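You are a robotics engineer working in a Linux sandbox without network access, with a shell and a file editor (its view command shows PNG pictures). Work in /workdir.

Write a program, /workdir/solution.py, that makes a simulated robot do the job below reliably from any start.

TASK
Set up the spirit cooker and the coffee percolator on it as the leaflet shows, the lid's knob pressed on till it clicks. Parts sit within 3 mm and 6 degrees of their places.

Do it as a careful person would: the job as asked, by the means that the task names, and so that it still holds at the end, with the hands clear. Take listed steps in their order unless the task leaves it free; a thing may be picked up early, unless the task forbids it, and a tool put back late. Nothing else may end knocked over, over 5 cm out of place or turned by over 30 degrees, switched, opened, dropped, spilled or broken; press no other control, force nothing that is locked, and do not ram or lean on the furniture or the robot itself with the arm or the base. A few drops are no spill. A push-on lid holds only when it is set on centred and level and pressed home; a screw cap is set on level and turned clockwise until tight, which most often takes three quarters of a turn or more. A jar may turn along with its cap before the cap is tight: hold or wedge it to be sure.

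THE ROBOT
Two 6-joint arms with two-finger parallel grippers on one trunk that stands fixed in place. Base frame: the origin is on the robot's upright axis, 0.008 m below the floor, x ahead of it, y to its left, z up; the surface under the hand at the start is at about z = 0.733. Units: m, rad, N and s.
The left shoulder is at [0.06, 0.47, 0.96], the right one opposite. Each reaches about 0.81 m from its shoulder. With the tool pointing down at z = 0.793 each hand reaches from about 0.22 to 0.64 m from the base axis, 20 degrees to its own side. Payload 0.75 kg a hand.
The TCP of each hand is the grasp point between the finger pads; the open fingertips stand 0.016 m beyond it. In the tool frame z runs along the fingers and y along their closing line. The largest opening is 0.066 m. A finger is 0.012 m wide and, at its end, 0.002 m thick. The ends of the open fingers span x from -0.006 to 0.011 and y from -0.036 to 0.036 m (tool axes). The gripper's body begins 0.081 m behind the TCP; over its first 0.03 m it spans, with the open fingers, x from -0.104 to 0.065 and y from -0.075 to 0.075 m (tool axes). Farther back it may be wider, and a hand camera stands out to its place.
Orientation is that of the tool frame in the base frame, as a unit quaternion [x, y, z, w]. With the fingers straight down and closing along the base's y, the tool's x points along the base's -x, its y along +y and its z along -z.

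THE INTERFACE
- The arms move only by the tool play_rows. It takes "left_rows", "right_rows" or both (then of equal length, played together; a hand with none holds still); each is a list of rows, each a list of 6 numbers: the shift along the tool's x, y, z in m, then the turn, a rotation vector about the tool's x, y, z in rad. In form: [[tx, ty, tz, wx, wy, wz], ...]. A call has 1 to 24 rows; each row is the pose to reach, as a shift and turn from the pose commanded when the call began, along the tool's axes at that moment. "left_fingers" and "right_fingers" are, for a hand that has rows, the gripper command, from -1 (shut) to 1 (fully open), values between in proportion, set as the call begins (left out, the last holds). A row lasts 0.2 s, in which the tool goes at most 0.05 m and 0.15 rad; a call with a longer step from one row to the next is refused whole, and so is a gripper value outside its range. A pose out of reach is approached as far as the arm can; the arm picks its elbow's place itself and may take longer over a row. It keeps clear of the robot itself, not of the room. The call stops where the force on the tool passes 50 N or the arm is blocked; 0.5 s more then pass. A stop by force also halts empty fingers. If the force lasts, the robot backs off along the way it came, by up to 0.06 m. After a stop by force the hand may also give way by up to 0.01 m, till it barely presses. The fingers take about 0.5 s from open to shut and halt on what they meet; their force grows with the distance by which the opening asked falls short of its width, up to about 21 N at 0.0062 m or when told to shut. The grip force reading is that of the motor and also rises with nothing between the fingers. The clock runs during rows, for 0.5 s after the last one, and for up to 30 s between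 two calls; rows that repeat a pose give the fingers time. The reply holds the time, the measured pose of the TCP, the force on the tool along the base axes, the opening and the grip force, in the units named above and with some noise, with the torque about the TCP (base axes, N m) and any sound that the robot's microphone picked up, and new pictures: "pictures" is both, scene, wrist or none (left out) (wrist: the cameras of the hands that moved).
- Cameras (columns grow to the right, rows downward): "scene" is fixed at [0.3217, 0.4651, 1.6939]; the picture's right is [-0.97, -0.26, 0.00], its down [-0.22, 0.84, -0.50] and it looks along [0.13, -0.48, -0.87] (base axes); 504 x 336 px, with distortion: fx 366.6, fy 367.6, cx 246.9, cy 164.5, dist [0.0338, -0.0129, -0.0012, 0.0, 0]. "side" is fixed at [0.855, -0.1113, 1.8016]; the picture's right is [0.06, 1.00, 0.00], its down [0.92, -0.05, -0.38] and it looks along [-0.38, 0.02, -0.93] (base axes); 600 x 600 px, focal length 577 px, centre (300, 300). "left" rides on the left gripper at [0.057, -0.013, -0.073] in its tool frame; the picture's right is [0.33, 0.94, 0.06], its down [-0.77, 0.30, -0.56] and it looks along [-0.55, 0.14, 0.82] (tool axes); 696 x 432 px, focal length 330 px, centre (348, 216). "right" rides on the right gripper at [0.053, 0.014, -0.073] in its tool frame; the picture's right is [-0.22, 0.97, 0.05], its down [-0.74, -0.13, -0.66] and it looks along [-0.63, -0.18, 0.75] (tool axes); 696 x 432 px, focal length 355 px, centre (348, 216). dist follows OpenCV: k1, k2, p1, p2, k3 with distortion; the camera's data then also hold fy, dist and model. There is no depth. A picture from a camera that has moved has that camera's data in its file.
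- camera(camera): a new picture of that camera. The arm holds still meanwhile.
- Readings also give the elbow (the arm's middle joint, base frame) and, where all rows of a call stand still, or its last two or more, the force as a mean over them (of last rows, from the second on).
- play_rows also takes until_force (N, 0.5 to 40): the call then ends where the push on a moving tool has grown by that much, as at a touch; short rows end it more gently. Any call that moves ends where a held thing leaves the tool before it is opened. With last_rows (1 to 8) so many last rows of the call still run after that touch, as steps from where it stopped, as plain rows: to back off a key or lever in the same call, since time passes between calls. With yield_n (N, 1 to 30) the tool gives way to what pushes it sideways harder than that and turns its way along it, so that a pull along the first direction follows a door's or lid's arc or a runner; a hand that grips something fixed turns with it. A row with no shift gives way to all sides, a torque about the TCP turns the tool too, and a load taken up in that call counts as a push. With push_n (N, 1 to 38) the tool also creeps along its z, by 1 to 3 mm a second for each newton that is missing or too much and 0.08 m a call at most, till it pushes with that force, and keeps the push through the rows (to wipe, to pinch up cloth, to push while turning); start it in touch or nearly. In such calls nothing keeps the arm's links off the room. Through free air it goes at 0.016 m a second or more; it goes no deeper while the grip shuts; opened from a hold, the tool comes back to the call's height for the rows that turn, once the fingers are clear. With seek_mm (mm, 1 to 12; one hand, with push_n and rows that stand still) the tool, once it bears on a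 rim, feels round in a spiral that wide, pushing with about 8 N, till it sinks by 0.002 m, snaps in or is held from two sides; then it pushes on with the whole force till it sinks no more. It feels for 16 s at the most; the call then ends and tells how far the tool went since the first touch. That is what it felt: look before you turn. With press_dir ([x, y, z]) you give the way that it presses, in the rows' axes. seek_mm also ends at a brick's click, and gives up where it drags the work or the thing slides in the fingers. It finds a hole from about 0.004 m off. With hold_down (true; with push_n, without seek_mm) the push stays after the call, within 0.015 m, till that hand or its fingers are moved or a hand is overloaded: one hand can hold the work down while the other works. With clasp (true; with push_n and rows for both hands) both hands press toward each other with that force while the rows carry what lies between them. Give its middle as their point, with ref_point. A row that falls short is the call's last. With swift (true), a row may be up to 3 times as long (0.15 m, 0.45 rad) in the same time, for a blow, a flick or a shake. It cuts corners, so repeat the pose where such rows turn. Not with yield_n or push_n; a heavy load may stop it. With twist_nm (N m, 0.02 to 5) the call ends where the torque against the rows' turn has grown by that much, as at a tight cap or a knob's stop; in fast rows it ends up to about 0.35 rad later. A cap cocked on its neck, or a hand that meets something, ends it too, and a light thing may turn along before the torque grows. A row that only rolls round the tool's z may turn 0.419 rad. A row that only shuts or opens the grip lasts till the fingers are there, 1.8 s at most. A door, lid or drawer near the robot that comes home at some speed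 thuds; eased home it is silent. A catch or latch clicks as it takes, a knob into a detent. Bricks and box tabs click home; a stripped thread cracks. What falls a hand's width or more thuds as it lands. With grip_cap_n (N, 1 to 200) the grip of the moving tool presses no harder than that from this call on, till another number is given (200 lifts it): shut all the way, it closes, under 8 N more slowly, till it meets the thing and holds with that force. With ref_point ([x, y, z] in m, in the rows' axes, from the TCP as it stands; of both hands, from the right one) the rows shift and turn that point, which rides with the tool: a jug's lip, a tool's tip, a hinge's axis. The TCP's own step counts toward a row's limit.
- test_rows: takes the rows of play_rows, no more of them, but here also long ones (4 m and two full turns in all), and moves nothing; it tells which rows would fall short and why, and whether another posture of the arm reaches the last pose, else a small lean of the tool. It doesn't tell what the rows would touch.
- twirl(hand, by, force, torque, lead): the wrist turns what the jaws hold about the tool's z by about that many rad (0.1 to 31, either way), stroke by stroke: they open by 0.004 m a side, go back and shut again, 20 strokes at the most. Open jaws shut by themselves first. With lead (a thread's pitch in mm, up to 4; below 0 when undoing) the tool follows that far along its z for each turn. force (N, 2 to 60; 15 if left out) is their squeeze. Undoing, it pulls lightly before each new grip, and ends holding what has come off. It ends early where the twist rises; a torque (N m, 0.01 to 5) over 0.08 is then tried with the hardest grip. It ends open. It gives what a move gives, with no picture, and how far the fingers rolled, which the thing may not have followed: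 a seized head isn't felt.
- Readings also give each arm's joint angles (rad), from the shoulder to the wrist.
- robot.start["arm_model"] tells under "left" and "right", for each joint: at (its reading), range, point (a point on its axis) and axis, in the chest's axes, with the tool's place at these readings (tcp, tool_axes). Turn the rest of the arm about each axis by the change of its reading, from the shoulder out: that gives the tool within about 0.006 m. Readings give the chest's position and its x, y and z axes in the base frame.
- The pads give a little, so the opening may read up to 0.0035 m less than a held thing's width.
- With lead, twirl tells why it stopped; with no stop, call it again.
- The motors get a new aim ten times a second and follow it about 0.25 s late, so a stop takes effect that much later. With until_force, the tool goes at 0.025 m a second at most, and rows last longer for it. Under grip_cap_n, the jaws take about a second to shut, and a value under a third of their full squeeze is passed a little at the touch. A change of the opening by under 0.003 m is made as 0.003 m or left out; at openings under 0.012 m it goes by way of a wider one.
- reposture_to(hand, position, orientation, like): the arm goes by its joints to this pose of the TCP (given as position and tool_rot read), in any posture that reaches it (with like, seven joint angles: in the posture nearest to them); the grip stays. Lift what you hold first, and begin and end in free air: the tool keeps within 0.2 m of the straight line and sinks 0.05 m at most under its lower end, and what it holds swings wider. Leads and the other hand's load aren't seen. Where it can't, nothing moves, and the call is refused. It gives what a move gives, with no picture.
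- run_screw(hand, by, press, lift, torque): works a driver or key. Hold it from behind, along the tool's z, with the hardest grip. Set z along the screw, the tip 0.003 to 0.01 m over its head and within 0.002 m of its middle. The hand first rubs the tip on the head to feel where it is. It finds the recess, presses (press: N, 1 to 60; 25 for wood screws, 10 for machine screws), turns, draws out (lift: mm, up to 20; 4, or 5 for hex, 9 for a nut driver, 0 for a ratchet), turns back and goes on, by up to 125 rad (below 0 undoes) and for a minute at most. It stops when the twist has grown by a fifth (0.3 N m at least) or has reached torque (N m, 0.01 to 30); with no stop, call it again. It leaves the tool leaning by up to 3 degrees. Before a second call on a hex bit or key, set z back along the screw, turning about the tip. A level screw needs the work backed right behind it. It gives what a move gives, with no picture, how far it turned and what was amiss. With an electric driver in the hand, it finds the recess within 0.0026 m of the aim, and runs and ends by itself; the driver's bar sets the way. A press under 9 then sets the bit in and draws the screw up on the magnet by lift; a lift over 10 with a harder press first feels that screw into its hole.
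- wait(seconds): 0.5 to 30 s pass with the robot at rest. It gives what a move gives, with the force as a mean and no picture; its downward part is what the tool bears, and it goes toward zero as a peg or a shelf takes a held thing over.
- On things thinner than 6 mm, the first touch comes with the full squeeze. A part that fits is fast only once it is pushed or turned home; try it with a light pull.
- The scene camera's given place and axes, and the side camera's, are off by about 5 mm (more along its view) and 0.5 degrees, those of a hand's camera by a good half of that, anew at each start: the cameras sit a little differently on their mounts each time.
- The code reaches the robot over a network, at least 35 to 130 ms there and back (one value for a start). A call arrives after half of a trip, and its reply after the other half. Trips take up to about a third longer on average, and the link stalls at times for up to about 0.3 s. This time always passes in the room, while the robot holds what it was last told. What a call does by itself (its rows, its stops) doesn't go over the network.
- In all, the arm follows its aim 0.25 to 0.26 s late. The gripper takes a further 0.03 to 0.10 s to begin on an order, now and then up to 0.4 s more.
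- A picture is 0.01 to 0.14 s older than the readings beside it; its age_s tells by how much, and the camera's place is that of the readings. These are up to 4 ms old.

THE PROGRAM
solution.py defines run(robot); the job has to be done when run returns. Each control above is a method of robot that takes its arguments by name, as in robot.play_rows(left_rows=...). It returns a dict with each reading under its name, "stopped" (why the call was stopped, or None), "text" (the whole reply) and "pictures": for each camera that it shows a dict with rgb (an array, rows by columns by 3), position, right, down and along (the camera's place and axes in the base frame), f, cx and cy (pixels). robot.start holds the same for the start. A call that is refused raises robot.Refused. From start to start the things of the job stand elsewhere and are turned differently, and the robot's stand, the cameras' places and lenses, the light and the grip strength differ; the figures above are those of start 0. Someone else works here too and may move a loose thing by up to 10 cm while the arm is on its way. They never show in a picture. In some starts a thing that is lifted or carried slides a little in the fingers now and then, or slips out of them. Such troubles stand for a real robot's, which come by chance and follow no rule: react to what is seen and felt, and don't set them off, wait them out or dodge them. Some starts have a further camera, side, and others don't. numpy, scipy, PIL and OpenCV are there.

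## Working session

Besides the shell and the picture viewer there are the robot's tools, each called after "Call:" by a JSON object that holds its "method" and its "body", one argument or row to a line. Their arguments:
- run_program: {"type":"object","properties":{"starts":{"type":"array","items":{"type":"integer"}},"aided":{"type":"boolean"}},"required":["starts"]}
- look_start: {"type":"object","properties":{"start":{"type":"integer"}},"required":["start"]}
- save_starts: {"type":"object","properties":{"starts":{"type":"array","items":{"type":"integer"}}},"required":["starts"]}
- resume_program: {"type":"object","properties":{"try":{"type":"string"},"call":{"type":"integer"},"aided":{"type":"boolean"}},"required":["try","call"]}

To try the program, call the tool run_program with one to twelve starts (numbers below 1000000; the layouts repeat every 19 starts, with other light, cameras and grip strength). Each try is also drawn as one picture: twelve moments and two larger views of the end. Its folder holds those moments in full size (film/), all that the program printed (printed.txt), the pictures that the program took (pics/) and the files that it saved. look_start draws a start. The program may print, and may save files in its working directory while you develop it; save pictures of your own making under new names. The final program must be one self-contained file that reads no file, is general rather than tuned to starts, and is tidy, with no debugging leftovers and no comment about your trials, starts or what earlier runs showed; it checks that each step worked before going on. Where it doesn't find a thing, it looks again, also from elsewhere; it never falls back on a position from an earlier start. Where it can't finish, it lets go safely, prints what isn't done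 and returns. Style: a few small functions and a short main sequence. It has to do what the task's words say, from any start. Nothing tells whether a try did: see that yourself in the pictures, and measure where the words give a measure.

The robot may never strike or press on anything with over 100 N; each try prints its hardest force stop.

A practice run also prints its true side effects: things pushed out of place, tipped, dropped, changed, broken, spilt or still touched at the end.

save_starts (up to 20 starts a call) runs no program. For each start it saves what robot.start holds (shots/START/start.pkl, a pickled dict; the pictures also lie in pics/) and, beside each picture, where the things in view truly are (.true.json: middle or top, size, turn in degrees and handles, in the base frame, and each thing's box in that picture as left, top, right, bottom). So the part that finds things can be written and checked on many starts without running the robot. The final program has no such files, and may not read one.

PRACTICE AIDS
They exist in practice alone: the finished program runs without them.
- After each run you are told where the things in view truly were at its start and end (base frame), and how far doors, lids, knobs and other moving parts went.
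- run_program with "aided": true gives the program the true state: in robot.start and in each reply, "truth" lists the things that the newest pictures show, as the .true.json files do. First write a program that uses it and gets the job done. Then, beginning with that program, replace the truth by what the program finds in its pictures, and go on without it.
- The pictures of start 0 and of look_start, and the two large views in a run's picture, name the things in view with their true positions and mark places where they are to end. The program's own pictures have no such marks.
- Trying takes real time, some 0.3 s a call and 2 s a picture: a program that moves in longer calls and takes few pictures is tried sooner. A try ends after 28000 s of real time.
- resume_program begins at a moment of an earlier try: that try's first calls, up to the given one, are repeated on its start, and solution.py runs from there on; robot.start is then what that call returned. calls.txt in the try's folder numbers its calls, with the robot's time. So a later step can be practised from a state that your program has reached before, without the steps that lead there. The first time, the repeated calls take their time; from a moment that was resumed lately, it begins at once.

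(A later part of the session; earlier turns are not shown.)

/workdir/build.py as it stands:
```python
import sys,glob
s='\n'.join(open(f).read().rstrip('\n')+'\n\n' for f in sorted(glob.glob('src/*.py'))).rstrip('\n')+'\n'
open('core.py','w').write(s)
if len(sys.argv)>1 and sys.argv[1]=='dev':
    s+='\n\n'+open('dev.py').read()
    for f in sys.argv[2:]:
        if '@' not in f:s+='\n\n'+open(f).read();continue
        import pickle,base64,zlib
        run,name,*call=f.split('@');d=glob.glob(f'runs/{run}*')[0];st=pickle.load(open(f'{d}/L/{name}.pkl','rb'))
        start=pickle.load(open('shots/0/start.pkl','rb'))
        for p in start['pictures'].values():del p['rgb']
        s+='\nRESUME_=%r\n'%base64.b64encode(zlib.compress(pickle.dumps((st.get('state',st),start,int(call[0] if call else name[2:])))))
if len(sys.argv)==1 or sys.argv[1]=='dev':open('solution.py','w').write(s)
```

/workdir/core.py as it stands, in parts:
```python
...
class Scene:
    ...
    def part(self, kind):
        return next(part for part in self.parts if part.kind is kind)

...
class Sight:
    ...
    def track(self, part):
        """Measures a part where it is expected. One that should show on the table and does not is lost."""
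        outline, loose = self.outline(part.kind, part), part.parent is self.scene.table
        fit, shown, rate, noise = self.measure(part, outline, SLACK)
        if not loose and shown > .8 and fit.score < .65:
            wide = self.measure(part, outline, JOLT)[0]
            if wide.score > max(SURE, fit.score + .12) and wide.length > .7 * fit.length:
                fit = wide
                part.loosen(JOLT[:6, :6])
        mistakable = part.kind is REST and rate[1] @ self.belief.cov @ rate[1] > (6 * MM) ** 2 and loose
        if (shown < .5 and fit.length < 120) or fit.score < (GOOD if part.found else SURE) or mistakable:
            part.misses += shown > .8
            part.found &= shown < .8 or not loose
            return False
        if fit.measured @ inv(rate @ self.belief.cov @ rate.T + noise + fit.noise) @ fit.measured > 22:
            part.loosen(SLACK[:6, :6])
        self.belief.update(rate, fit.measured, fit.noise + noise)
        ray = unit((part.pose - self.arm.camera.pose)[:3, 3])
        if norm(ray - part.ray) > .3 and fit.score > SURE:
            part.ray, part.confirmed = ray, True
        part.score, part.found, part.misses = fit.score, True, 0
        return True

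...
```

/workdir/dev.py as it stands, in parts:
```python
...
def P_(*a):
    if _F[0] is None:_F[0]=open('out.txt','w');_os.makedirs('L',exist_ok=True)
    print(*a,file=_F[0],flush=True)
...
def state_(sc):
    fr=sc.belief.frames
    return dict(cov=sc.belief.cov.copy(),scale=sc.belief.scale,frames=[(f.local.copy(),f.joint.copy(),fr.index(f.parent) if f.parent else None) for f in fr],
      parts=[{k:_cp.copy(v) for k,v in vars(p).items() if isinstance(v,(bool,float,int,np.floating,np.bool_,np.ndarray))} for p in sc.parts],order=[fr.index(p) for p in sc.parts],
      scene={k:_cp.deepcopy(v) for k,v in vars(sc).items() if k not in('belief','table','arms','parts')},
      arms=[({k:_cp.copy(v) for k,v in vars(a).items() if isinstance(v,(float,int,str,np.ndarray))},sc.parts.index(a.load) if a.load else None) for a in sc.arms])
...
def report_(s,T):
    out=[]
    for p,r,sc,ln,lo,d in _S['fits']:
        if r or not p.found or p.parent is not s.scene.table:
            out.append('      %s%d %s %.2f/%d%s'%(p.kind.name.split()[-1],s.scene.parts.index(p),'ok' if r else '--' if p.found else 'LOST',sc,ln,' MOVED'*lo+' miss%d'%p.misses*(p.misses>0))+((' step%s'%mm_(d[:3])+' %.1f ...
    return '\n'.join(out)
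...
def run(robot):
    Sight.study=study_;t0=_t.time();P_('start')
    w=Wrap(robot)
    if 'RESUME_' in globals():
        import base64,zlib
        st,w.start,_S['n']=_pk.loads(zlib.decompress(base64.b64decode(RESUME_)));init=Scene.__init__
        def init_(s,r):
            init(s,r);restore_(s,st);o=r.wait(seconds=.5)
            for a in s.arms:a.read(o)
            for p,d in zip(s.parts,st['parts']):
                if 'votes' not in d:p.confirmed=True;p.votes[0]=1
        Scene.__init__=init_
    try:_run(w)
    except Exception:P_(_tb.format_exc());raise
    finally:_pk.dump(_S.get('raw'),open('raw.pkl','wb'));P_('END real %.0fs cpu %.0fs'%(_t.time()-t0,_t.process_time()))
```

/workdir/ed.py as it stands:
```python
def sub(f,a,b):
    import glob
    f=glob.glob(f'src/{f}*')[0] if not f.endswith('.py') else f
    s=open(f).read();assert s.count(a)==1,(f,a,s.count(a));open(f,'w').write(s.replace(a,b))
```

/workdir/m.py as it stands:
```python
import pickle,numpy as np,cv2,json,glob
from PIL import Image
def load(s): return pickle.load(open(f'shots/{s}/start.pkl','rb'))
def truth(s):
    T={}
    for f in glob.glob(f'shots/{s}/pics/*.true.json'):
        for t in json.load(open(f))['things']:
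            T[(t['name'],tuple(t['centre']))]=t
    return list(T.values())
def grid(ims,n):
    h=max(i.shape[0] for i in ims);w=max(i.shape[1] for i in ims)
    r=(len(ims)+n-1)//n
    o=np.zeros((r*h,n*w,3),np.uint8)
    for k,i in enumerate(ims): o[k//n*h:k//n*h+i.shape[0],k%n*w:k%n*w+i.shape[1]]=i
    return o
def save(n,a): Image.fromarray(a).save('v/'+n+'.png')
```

```bash
cd /workdir && cat src/60* src/80*; cat lg.sh seg.sh ed.py
```

```text
# ---------------------------------------------------------------- the arms

AXES = Z, Y, Y, Z, Y, Z
LINKS = [shift(), shift(), shift(.05955, 0, .3), shift(z=.3), shift(), shift(z=.1997)]
LINK_DOUBT = np.array([(4, 4, 4, 5, 5, 15), (0, 0, 0, 2, 15, 0), (1, 1, 1, 3, 15, 3), (1, 1, 1, 3, 3, 35),
                       (0, 0, 0, 3, 35, 0), (.5, .5, 1, 3, 3, 35)]) * MM
WOBBLE = np.array([.6, .6, .6, 4, 4, 4]) * MM
LIMITS = np.array([(-2.5, -1.5, .52, -2.9, .15, -3.), (2.5, 1.2, 2.9, 2.9, 2.18, 3.)])
PLAY = np.array([1, 12, 0, 0, 0, 0]) * MM            # how far friction makes each joint trail its aim
PAD = np.array([3.5, 0, 9]) * MM                     # where the fingers bear on a part
OPEN = 66 * MM
FINGER = [(10.5, -1, 17.5), (-2, -1, 17.5), (11, 3.5, 17.5), (-2, 3.5, 17.5), (21, 4, -42), (-23, 4, -42),
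          (24, 29, -42), (-23, 29, -42), (30, 28, -48), (30, 8, -48), (30, 28, -80), (-23, 4, -80)]
FINGER_EDGES = np.vstack([trace([(8.35, 0, 15.2), (-.1, 0, 15.1), (-20.47, 5.6, -42)]),
                          trace([(9.37, 1.95, 16.06), (21.42, 26.4, -42)])])
FINGERS = {side: [Block(np.multiply(FINGER, (1, side, 1)))] for side in (-1, 1)}
PALM = [Block([(x, y, z) for x, half in ((-104, 25), (-30, 75), (65, 75)) for y in (-half, half) for z in (-81, -150)])]


class Trouble(Exception):
    """A step did not go as planned."""


class Arm:
    def __init__(self, robot, belief, side):
        self.robot, self.side, self.load, self.clicked = robot, side, None, False
        self.sign = 1 if side == 'left' else -1
        self.shoulder = np.array([.06, .47 * self.sign, .96])
        self.links = [Frame(belief, None, shift(*self.shoulder), LINK_DOUBT[0])]
        for link, sigma in zip(LINKS[1:], LINK_DOUBT[1:]):
            self.links.append(Frame(belief, self.links[-1], link, sigma))
        self.tool = Frame(belief, self.links[-1], shift(), WOBBLE)
        self.lead, self.strain, self.last_view = np.zeros((3, 6))
        self.read(robot.start)
        self.mount = inv(self.forward(self.angles)) @ self.camera_pose(robot.start['pictures'][side])
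        self.camera = Frame(belief, self.tool, self.mount, np.array([2, 2, 4, 5, 5, 5]) * MM)

    @staticmethod
    def camera_pose(data):
        axes = Rotation.from_matrix(np.c_[data['right'], data['down'], data['along']])
        return to_pose(np.r_[data['position'], axes.as_rotvec()])

    def forward(self, angles, joints=6):
        """Pose that the robot itself reckons from the joint angles."""
        pose = shift(*self.shoulder)
        for i in range(joints):
            pose = pose @ LINKS[i] @ turn(AXES[i], angles[..., i])
        return pose

    def inverse(self, pose):
        """Joint angles for poses, elbow up; the arm stretches toward a pose that it cannot reach."""
        wrist = (pose @ inv(LINKS[5]))[..., :3, 3] - self.shoulder
        upper, crank, fore = norm(LINKS[2][:3, 3]), np.arctan2(*LINKS[2][[0, 2], 3]), LINKS[3][2, 3]
        bend = np.arccos(np.clip(((wrist ** 2).sum(-1) - upper ** 2 - fore ** 2) / (2 * upper * fore), -1, 1))
        x, y, z = np.moveaxis(wrist, -1, 0)
        waist, elbow = np.arctan2(y, x), bend + crank
        lift = np.arctan2(np.hypot(x, y), z) - np.arctan2(fore * np.sin(bend), upper + fore * np.cos(bend)) - crank
        m = turn(Y, -lift - elbow) @ turn(Z, -waist) @ pose
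        return np.stack([waist, lift, elbow, np.arctan2(m[..., 1, 2], m[..., 0, 2]), tilt(m),
                         np.arctan2(m[..., 2, 1], -m[..., 2, 0])], -1)

    def solve(self, pose):
        """Joint angles that truly bring the tool to the pose, by the calibration found so far."""
        angles = self.inverse(pose)
        for _ in range(5):
            reached = shift()
            for link, axis, angle in zip(self.links, AXES, angles):
                reached = reached @ link.local @ turn(axis, angle)
            angles = self.inverse(self.forward(angles) @ inv(reached @ self.tool.local) @ pose)
        return angles

    def set_angles(self, angles):
        self.angles = angles
        for link, axis, angle in zip(self.links, AXES, angles):
            link.joint = turn(axis, angle)

    def read(self, reply):
        rotation = Rotation.from_quat(reply[f'{self.side}_tool_rot']).as_rotvec()
        self.set_angles(self.inverse(to_pose(np.r_[reply[f'{self.side}_position'], rotation])))
        self.width, self.force = reply[f'{self.side}_width'], np.array(reply[f'{self.side}_force'])

    def picture(self):
        data = self.robot.camera(camera=self.side)['pictures'][self.side]
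        self.set_angles(self.inverse(self.camera_pose(data) @ inv(self.mount)))
        keep = .85 * np.exp(-norm(self.angles - self.last_view) / 1.5)
        self.tool.forget(WOBBLE, keep)
        self.tool.local, self.last_view = to_pose(keep * to_vector(self.tool.local)), self.angles
        return Picture(data)

    def play(self, rows, opening=None, **options):
        """Plays rows; tells whether they were all in reach."""
        options[f'{self.side}_rows'] = np.array(rows).tolist()
        if opening is not None:
            options[f'{self.side}_fingers'] = float(np.clip(2 * opening / OPEN - 1, -1, 1))
        reply = self.robot.play_rows(**options)
        self.read(reply)
        self.clicked |= any(sound in str(reply.get('heard')) for sound in ('click', 'snap'))
        if reply['stopped']:
            self.lead = np.zeros(6)
            raise Trouble(f"the {self.side} arm was stopped: {reply['stopped']}")
        return 'out of reach' not in reply['text']

    def follow(self, path, opening=None):
        """Moves through a list of joint angles, with each joint's aim leading by its friction."""
        aims, last = [self.angles + self.lead], self.angles
        for angles in np.clip(path, *LIMITS):
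            self.lead, last = np.clip(self.lead + 6 * (angles - last), -PLAY, PLAY), angles
            way = self.forward(np.linspace(aims[-1], angles + self.lead, 9))
            steps = 8 * np.array([to_vector(inv(a) @ b) for a, b in zip(way, way[1:])])
            count = int(max(norm(steps[:, :3], axis=1).max() / .04, norm(steps[:, 3:], axis=1).max() / .135)) + 1
            aims += list(np.linspace(aims[-1], angles + self.lead, count + 1)[1:])
        poses = self.forward(np.array(aims))
        for i in range(0, len(poses) - 1, 24):
            if not self.play([to_vector(inv(poses[i]) @ pose) for pose in poses[i + 1:i + 25]], opening):
                if norm((self.forward(self.angles) - poses[-1])[:3, 3]) > .03:
                    raise Trouble(f'the {self.side} arm does not reach')
        self.lead = np.clip(aims[-1] - self.angles, -PLAY, PLAY)
        self.strain = self.strain + aims[-1] - self.angles - self.lead

    def steer(self, goal, point):
        """A small step toward a pose. Sideways errors of the point count most; the wrist takes them up."""
        where = apply(self.tool.pose, point)
        axes = np.array([link.pose[:3, axis] for link, axis in zip(self.links, AXES)])
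        rate = np.c_[np.cross(axes, [where - link.pose[:3, 3] for link in self.links]), axes].T
        error = np.r_[apply(goal, point) - where, to_vector(goal @ inv(self.tool.pose))[3:]] * [.6, .6, 1, .6, .6, .6]
        if norm(error[:3]) > .08 or norm(error[3:]) > .3:
            raise Trouble(f'the {self.side} hand is far off its way')
        scale = np.array([.3, .3, 1, 10, 10, 10, 8, 30, 30, 100, 100, 100]) * MM
        self.follow([self.angles + np.linalg.pinv(np.r_[rate, np.eye(6)] / scale[:, None])[:, :6] @ (error / scale[:6])])

    def relax(self):
        """Takes back what the aims have run ahead of joints that were held up."""
        self.lead, self.strain = self.lead + self.strain, np.zeros(6)
        self.follow([self.angles])

    def line(self, goal, pace=.015, opening=None):
        """Straight to a pose, by so much a row."""
        way = to_vector(inv(self.tool.pose) @ goal)
        shares = np.linspace(0, 1, int(norm(way[:3]) / pace) + 2)[1:]
        self.follow([self.solve(self.tool.pose @ to_pose(share * way)) for share in shares], opening)

    def rise(self, height):
        self.line(shift(z=height) @ self.tool.pose, .008)

    def set_fingers(self, opening):
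        self.play(np.zeros((4, 6)), opening)

    def holds(self, kind):
        return .4 * kind.width < self.width / MM < kind.width * 1.15 + 4

    def bodies(self):
        """Poses and solids of the hand."""
        pose = self.tool.pose
        return [(pose, PALM)] + [(pose @ shift(y=side * self.width / 2), FINGERS[side]) for side in FINGERS]
# ---------------------------------------------------------------- planning

LEANS = turn(Y, -np.arange(-.6, 1.01, .1)) @ DOWN
EASY_TORQUE = 9     # N m; the shoulder lifts only a little more than this
LANE_MARGIN = np.array([5, 8, 8, 8, 8, 8, 8, 16]) * MM


def hand_discs(opening):
    """The underside of the hand as level discs: x, y, z in the tool frame, and radius."""
    levels = [(16, -1, 9, 0, 2), (2, -6, 12, 1, 8), (-12, -11, 15, 3, 14), (-27, -16, 18, 4, 20),
              (-42, -21, 22, 6, 27), (-58, -21, 28, 6, 28)]
    fingers = [(x, side * (y + opening / MM / 2), z, 1) for z, x0, x1, y0, y1 in levels
               for x in (x0, (x0 + x1) / 2, x1) for y in (y0, y1) for side in (-1, 1)]
    palm = [(x, y, -81, 19) for x in (-20, 15, 48) for y in (-58, -29, 0, 29, 58)]
    bracket = [(x, y, -81, 19) for x in (-87, -55) for y in (-15, 15)]
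    return np.array(fingers + palm + bracket + [(45, 0, -140, 40), (-80, 0, -130, 30)]) * MM


def obstacles(scene, but):
    """Upright rings: x, y, z of the top, inner and outer radius."""
    size = scene.belief.scale * MM
    return [(*apply(part.pose, ring[:3]), *ring[3:]) for part in scene.parts
            if part.score and but not in (part, part.parent) for ring in np.array(part.kind.bulk) * size]


def arm_balls(arm, angles):
    """Centres of balls of about 5 cm radius that hold forearm and hand."""
    elbow, wrist = (arm.forward(angles, joints)[..., None, :3, 3] for joints in (3, 4))
    hand = np.array([(0, 0, -.02, 1), (.02, -.035, -.1, 1), (.02, .035, -.1, 1), (-.065, 0, -.11, 1)])
    return np.concatenate([wrist + (elbow - wrist) * np.linspace(0, 1, 5)[:, None],
                           (hand @ np.swapaxes(arm.forward(angles), -1, -2))[..., :3]], -2)


def clearance(scene, arm, poses, angles, discs, but=None):
    """For each tool pose, the least gap to parts and table."""
    balls, rings = arm_balls(arm, angles), obstacles(scene, but)
    points = np.concatenate([discs[:, :3] @ poses[:, :3, :3].swapaxes(1, 2) + poses[:, None, :3, 3],
                             balls[:, :5] - [0, 0, .04]], 1)
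    radii = np.r_[discs[:, 3], [.04] * 5]
    gap = (points[..., 2] - scene.table.pose[2, 3] + .01 * (radii < .002)).min(1)
    for x, y, top, inner, outer in rings:
        apart = np.hypot(points[..., 0] - x, points[..., 1] - y)
        gap = np.minimum(gap, np.maximum(np.maximum(apart - outer, inner - apart) - radii, points[..., 2] - top).min(1))
    return gap


def elbow_room(scene, arm, angles):
    """For each posture, the gap to the other arm."""
    other = scene.other(arm)
    return norm(arm_balls(arm, angles)[:, :, None] - arm_balls(other, other.angles), axis=-1).min((1, 2)) - .125


def tightness(gap):
    return np.where(gap > -.002, 4 * np.exp(-gap / .008), np.inf)


def effort(scene, arm, poses, opening, lift, but=None):
    """How awkward each tool pose is to come down to from so far above; infinite if it cannot be done."""
    shape, poses = poses.shape[:-2], poses.reshape(-1, 4, 4)
    _, first, copies = np.unique((poses.reshape(-1, 16) @ np.sqrt(np.arange(2, 18) * np.pi + 1)).round(8), True, True)
    poses, cost = poses[first], 0.
    for height in lift, 0:
        angles = arm.inverse(shift(z=height) @ poses)
        margin = np.minimum(angles - LIMITS[0], LIMITS[1] - angles) - [0, .04, .03, .1, .08, .15]
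        strain = (1 - margin / [.3, .1, .4, .5, .3, .4]).clip(0) ** 2
        cost = cost + np.where((margin > 0).all(1), strain.sum(1), np.inf)
    cost += np.where((poses @ [0, 0, -.081, 1])[:, 0] > .265, 2 * tilt(poses @ DOWN) ** 2, np.inf)
    cost += .1 * angles[:, 3] ** 2 + .03 * angles[:, 5] ** 2
    torque = 5.66 * np.sin(angles[:, 1] + .2) + 3 * np.sin(angles[:, 1] + angles[:, 2])
    torque += (but.kind.weight if but else 0) * norm(poses[:, :2, 3] - arm.shoulder[:2], axis=1)
    cost += 3 * (torque - EASY_TORQUE).clip(0) ** 2
    able = np.isfinite(cost)
    cost[able] += tightness(clearance(scene, arm, poses[able], angles[able], hand_discs(opening), but))
    return cost[copies].reshape(shape)


def grips(kind, scale):
    """Tool poses, in the part's frame, that hold it."""
    x, y, z = np.multiply(kind.grip, scale * MM)
    around = spins(1 if kind is REST else 24)
    if kind is POT:         # clear of handle and spout
        around = around[abs(around[:, 0, 0]) > .7]
    holds = shift(x, y, z + 8 * MM) @ spins(2 if x or y else 1)[:, None] @ LEANS @ shift(*-PAD)
    return (around[:, None, None] @ holds).reshape(-1, 4, 4)


def seats(scene, part):
    """Poses in which the part would sit right on its bearer."""
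    kind, x, z = part.kind.seat
    size, bearer = scene.belief.scale * MM, scene.part(kind)
    poses = bearer.pose @ spins(3 if part.kind.symmetry else 24) @ shift(x * size, 0, z * size)
    if part.kind is POT:    # handle square to one of the rests
        poses = poses @ turn(Z, -np.pi / 2)
    taken = [other.pose for other in scene.parts if other.kind is part.kind and other.seated and other is not part]
    return np.array([pose for pose in poses if all(norm((pose - other)[:2, 3]) > .02 for other in taken)])


def transfer_costs(scene, part, goals):
    """Grips, and the effort by arm, grip and goal of bringing the part there."""
    kind, holds = part.kind, grips(part.kind, scene.belief.scale)
    blind = 6 * holds[:, 2, :1].clip(max=0) ** 2        # the camera looks over the part
    stages = [(part.pose[None], .05, 1), (goals, kind.depth * MM + .025, 1)]
    if kind is BASE:                                    # too heavy to lift at arm's length, so it is slid
        stages += [(glide(part.pose, goals, share), 0, .3) for share in (1 / 3, 2 / 3)]
    return holds, blind + np.array([sum(weight * effort(scene, arm, poses @ holds[:, None], kind.opening * MM, lift, part)
                                        for poses, lift, weight in stages) for arm in scene.arms])


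def choose_transfer(scene, part, goals, extra):
    holds, costs = transfer_costs(scene, part, goals)
    if not np.isfinite(costs).any():
        raise Trouble(f'no hand can carry the {part.kind.name} to its place')
    arm, hold, goal = np.unravel_index((costs + extra).argmin(), costs.shape)
    return scene.arms[arm], holds[hold], goals[goal]


def footprint(part):
    """Discs that cover the part from above: x, y, radius."""
    return [(*apply(part.pose, ring[:3])[:2], ring[4]) for ring in np.array(part.kind.bulk) * part.belief.scale * MM]


def gaps_to(spots, discs):
    discs = np.array(discs)
    return (norm(spots[..., None, :] - discs[:, :2], axis=-1) - discs[:, 2]).min(-1)


def crowding(gap):
    return 14 * np.exp(-gap / .015)


def table_spots(scene, radius):
    """Points where a thing of this radius stands safely on the table, clear of the rack."""
    spots = np.mgrid[.2:.7:.01, -.7:.5:.01].reshape(2, -1).T
    inside = (spots @ scene.border[:, :2].T + scene.border[:, 2]).max(1) < -.6 * radius
    return spots[inside & (gaps_to(spots, scene.rack) > radius + .004)]


def best_spots(spots, cost, count):
    """Numbers of the cheapest spots that lie some way apart."""
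    for _ in range(count):
        yield (best := cost.argmin())
        cost = np.where(norm(spots - spots[best], axis=1) < .035, np.inf, cost)


def side_spots(scene, part):
    """Free poses on the table near a part, and their costs."""
    radius = .075 if part.kind is POT else part.kind.radius
    spots = table_spots(scene, radius)
    discs = [disc for other in scene.parts if other is not part for disc in footprint(other)]
    discs += [(*spot, BASE.radius + margin) for spot, margin in zip(lane(scene, scene.station), LANE_MARGIN)]
    cost = crowding(gaps_to(spots, discs) - radius - .01)
    cost += 8 * norm(spots - part.pose[:2, 3], axis=1)
    best, turns = list(best_spots(spots, cost, 4)), spins(24)
    return scene.table.pose @ np.concatenate([shift(*spot) @ turns for spot in spots[best]]), cost[best].repeat(len(turns))


def filling_cost(scene, rests, sockets):
    """Least effort of putting the rests into each row of sockets."""
    costs = [transfer_costs(scene, rest, sockets.reshape(-1, 4, 4))[1].min((0, 1)).clip(0, 50).reshape(sockets.shape[:2])
             for rest in rests]
    return np.min([sum(cost[:, i] for cost, i in zip(costs, order)) for order in permutations(range(len(rests)))], 0)


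def destinations(scene, part):
    """Poses in which a part may end, and what each costs the rests that are still to come."""
    rests = [rest for rest in scene.parts if rest.kind is REST and not rest.seated and rest is not part]
    if part.kind is BASE:
        poses = scene.table.pose @ shift(*scene.station) @ spins(24)
        sockets = poses[:, None] @ spins(3) @ shift(REST.seat[1] * MM, 0, REST.seat[2] * MM)
        return poses, filling_cost(scene, rests, sockets) + .3 * abs(heading(inv(part.pose) @ poses))
    poses = seats(scene, part)
    if part.kind is REST:
        return poses, filling_cost(scene, rests, np.array([np.delete(poses, i, 0) for i in range(len(poses))]))
    return poses, 0.


def lane(scene, stations):
    """Points that the base's middle passes on its way to each station."""
    return np.linspace(scene.part(BASE).pose[:2, 3], stations, 9)[1:]


def in_the_way(scene):
    return [part for part in scene.parts if part.kind not in (BASE, REST) and part.parent is scene.table
            and (gaps_to(lane(scene, scene.station), footprint(part)) < BASE.radius + LANE_MARGIN).any()]


def rehearse(scene, station):
    """Effort of the whole job with the base at this station."""
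    scene.station, saved = station, [(part, part.local) for part in scene.parts]
    steps = [(part, side_spots) for part in in_the_way(scene)]
    total = sum(3 + 100 * part.kind.radius for part, _ in steps)
    for part, places in steps + [(part, destinations) for part in scene.parts]:
        goals, extra = places(scene, part)
        cost = transfer_costs(scene, part, goals)[1].min((0, 1)).clip(0, 100)
        best = (cost + extra).argmin()
        total += cost[best] + .1 * cost[best] ** 2
        part.local, part.seated = inv(scene.table.pose) @ goals[best], True
    for part, local in saved:
        part.local, part.seated = local, False
    return total


def choose_station(scene):
    """Where both hands can best work on the base."""
    spots = table_spots(scene, BASE.radius)
    cost = 30. * (gaps_to(lane(scene, spots), scene.rack).min(0) < BASE.radius)
    for part in scene.parts:
        if part.kind not in (BASE, REST):
            gaps = gaps_to(lane(scene, spots), footprint(part)) - BASE.radius
            cost += np.where(gaps.min(0) < .008, np.inf, crowding(gaps[-1])).clip(0, 3 + 100 * part.kind.radius)
    for arm in scene.arms:
        fetches_rests = arm.sign * scene.part(REST).pose[1, 3] > 0
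        cost += (2000 if fetches_rests else 500) * (norm(spots - arm.shoulder[:2], axis=1) - .55).clip(0) ** 2
    return min(spots[list(best_spots(spots, cost, 8))], key=lambda spot: rehearse(scene, spot))


def travel(scene, arm, pose, opening=None):
    """Up, across and down to the pose, as high as it takes to pass over everything."""
    discs, load = hand_discs(max(arm.width, opening or 0)), arm.load
    if load:
        discs = np.r_[discs, [(*apply(load.local, [x, y, 0]), outer) for x, y, *_, outer in np.array(load.kind.bulk) * MM]]
    ends = arm.forward(np.array([arm.angles, arm.solve(pose)]))
    best = None
    for height in np.arange(ends[:, 2, 3].min(), max(1.15, ends[:, 2, 3].min() + .01), .02):
        up, down = (arm.inverse(np.linspace(end, shift(z=max(0, height - end[2, 3])) @ end, 4)).clip(*LIMITS) for end in ends)
        across = np.linspace(up[-1], down[-1], 40)
        gap = np.min([clearance(scene, arm, arm.forward(across), across, discs, load), elbow_room(scene, arm, across)])
        if best is None or gap > best[0] + .002:
            best = gap, up, down
        if gap > .035:
            break
    gap, up, down = best
    if gap < -.005:
        raise Trouble(f'the {arm.side} arm has no free way')
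    for path in up[1:], down[-1:], down[-2::-1]:
        if abs(path[-1] - arm.angles).max() > .03:
            arm.follow(path, opening)


def park(scene, arm):
    if arm.sign * arm.tool.pose[1, 3] < .38 or arm.tool.pose[2, 3] < .98:
        travel(scene, arm, shift(.35, .45 * arm.sign, 1.02) @ DOWN, None if arm.load else OPEN)


def view(scene, arm, target, distance, dislike):
    """Looks at a point from where dislike(direction of sight) and effort are least; returns what is seen."""
    poses = np.tile((spins(24)[:, None] @ LEANS).reshape(-1, 4, 4), (3, 1, 1))
    farther = np.repeat([0, .05, .1], len(poses) // 3)
    cameras = poses @ arm.mount
    sight = cameras[:, :3, :3] @ unit([0, -.2, 1])      # beside the fingers
    poses[:, :3, 3] = target - (distance + farther)[:, None] * sight - cameras[:, :3, 3]
    cost = effort(scene, arm, shift(z=-.02) @ poses, OPEN, .02) + dislike(sight) + 15 * farther
    cost += tightness(elbow_room(scene, arm, arm.inverse(poses)) - .01)
    if not np.isfinite(cost.min()):
        return []
    travel(scene, arm, poses[cost.argmin()], OPEN)
    return scene.look(arm)
#!/bin/bash
# lg.sh RUN [from-call to-call]: compact log
f=$(ls -d runs/$1*|head -1)/out.txt
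if [ -z "$2" ]; then grep -E "^(TROUBLE|assemble|move_base|press_knob|choose_transfer|END| => (left|right|seat))" $f | cut -c1-150
else awk -v a=$2 -v b=$3 '/^   \. /{n=$2} n>=a&&n<=b' $f | grep -vE "^(align|lower) " | cut -c1-${4:-130}; fi
#!/bin/bash
# seg.sh RUN 'start pattern' 'end pattern' [occurrence] [grep filter]
f=$(ls -d runs/$1|head -1)/out.txt
awk -v a="$2" -v b="$3" -v k=${4:-1} 'on&&$0~b{print;exit} $0~a{n++; if(n==k)on=1} on' $f | grep -vE "^(align|lower) " | grep -E "${5:-.}" | sed -E 's/ scale [0-9.]+ table [0-9.]+//; s/ missing \[\]//; s/, /,/g; s/^ +/ /; s/^ \. ([0-9]+) [0-9.]+/ . \1/' | cut -c1-140
def sub(f,a,b):
    import glob
    f=glob.glob(f'src/{f}*')[0] if not f.endswith('.py') else f
    s=open(f).read();assert s.count(a)==1,(f,a,s.count(a));open(f,'w').write(s.replace(a,b))
```

```bash
cd /workdir && python - <<'E'
from ed import sub
sub('70',"part.misses += shown > .8\n            part.found &= shown < .8 or not loose","part.misses += int(shown > .8)\n            part.found = part.found and not (shown > .8 and loose)")
sub('dev.py',"' MOVED'*lo+' miss%d'%p.misses*(p.misses>0))","' MOVED'*bool(lo)+(' miss%d'%p.misses if p.misses>0 else ''))")
sub('dev.py',"np.floating,np.bool_,np.ndarray))} for p","np.floating,np.integer,np.bool_,np.ndarray))} for p")
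sub('dev.py',"except Exception:P_(_tb.format_exc());raise","except Exception as e:P_(_tb.format_exc());print('CRASH',repr(e)[:80])")
E
ls runs | tail -12; for s in 0 2 3 5 8 10 11 14 17; do echo == $s; grep -E "^(TROUBLE|assemble|move_base|press_knob|set_aside)" runs/017_start$s/out.txt | tr '\n' ';'; echo; grep -B12 Traceback runs/017_start$s/out.txt | tail -4 | cut -c1-150; done
```

```text
015_start8
015_start9
016_start10
017_start0
017_start10
017_start11
017_start14
017_start17
017_start2
017_start3
017_start5
017_start8
== 0
move_base base call 20;set_aside burner call 20;set_aside knob call 53;assemble burner call 115;assemble pot rest call 166;assemble pot rest call 221;assemble pot rest call 269;
      knob10 ok 0.79/102 step[-0.0, -0.0, 0.0] 0.1deg d[2.0, -1.0, -3.0] tilt 0/0
   . 275 370.6 l 12 [424.3, 149.4, 860.4] [-5.6, 5.0, 0.0] w 65.9 S0.6
  look 43 left call 276 0.1s scale 1.0197 table 0.7313 missing []
Traceback (most recent call last):
== 2
move_base base call 16;set_aside basket call 16;assemble burner call 68;assemble pot rest call 112;assemble pot rest call 161;assemble pot rest call 206;assemble wind shield call 248;
   . 277 376.4 r 18 [441.1, -86.3, 957.8] [-11.1, -7.5, -3.0] w 65.6 S1.5
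   . 278 377.5 r 3 [431.6, -73.3, 885.1] [2.8, 1.5, 1.8] w 65.6 S-1.1
  look 47 right call 279 0.2s scale 0.9693 table 0.7184 missing []
Traceback (most recent call last):
== 3
move_base base call 16;set_aside basket call 16;
   . 58 126.0 r 1 [506.2, -139.6, 802.8] [0.9, -0.2, 2.2] w 65.9 S-1.3
 => align [1.3, 1.6, 0.2] rot [6.0, -0.0, -9.0]
  look 11 right call 59 0.7s scale 0.9775 table 0.7281 missing ['base']
Traceback (most recent call last):
== 5
move_base base call 19;assemble burner call 49;assemble pot rest call 92;
   . 95 163.2 l 10 [294.5, 267.4, 865.6] [5.2, -3.6, -1.1] w 65.7 S-0.1
   . 96 164.3 l 3 [291.0, 273.8, 851.6] [0.9, -0.1, 3.3] w 65.7 S-0.9
  look 17 left call 97 0.2s scale 0.9733 table 0.7291 missing []
Traceback (most recent call last):
== 8

   . 13 64.1 r 15 [294.2, -525.3, 932.3] [5.9, -1.5, 0.2] w 66.0 S0.0
   . 14 65.3 r 3 [294.3, -520.2, 931.7] [-0.4, -2.2, 2.2] w 66.0 S-0.5
  look 4 right call 15 17.6s scale 0.9811 table 0.7276 missing ['pot rest', 'pot rest', 'wind shield', 'stem']
Traceback (most recent call last):
== 10
move_base base call 21;set_aside basket call 21;assemble burner call 65;assemble pot rest call 108;assemble pot rest call 182;
   . 228 305.7 l 4 [361.3, 80.1, 801.5] [2.1, -2.9, 2.7] w 15.0 S-1.7
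   . 229 307.5 l 6 [356.4, 83.0, 831.1] [-0.5, 2.4, -4.2] w 15.0 S2.2
  look 39 left call 230 0.1s scale 1.0158 table 0.7203 missing []
Traceback (most recent call last):
== 11

view right call 4
   . 5 22.6 r 9 [374.9, -137.6, 1034.5] [-7.0, -6.1, -4.2] w 66.0 S1.1
  look 1 right call 6 42.8s scale 1.0104 table 0.7301 missing ['burner', 'pot rest', 'pot rest', 'pot rest', 'wind shield', 'stem']
Traceback (most recent call last):
== 14

view right call 6
   . 7 37.3 r 16 [391.5, -491.7, 1030.9] [6.6, -0.2, 1.5] w 65.9 S0.2
  look 2 right call 8 17.9s scale 1.0225 table 0.7276 missing ['pot rest', 'pot rest', 'pot', 'stem']
Traceback (most recent call last):
== 17

view right call 21
   . 22 76.0 r 13 [501.8, -604.0, 917.0] [-7.0, 3.6, -1.6] w 66.0 S0.9
  look 7 right call 23 19.8s scale 0.9643 table 0.7283 missing ['pot rest', 'knob']
Traceback (most recent call last):
```

```bash
cd /workdir && python build.py dev && python -c "import solution" && cat rp.py ov.py
```

```text
# replay helpers
import sys,time,pickle
from m import *
import subprocess;subprocess.run([sys.executable,'build.py','core'])
exec(open('core.py').read());exec(open('dev.py').read().split('def _trace')[0])
_F[0]=sys.stdout
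class Rb:pass
def at(run,name):
    d=sorted(glob.glob(f'runs/{run}*'))[0];st=pickle.load(open(f'{d}/L/{name}.pkl','rb'))
    r=Rb();r.start=load(0);sc=Scene(r);restore_(sc,st.get('state',st));return sc,st
def resight(run,n):
    sc,st=at(run,'%03d'%n);arm=sc.arms[st['side']=='right']
    v=Sight.__new__(Sight);v.scene,v.belief,v.arm=sc,sc.belief,arm
    v.picture=Picture(dict(rgb=cv2.imdecode(st['rgb'],1),f=st['f'],cx=348,cy=216));_S['fits']=[];_S['truth']=st['truth'];return v
class Old:
    def __init__(s,st):s.start=pickle.load(open(f'runs/007_start{st}/start.pkl','rb'));s.log=pickle.load(open(f'runs/007_start{st}/log.pkl','rb'))
    def camera(s,camera):return dict(pictures={camera:s.cur})
S_=_S
import sys
from m import *
d=sorted(glob.glob(f'runs/{sys.argv[1]}*'))[0];ims=[]
for n in sys.argv[2:]:
    im=np.array(Image.open('%s/L/%03d.jpg'%(d,int(n))));cv2.putText(im,n,(5,20),0,.6,(255,255,0),2);ims.append(im)
save('a',grid(ims,min(2,len(ims))))
```

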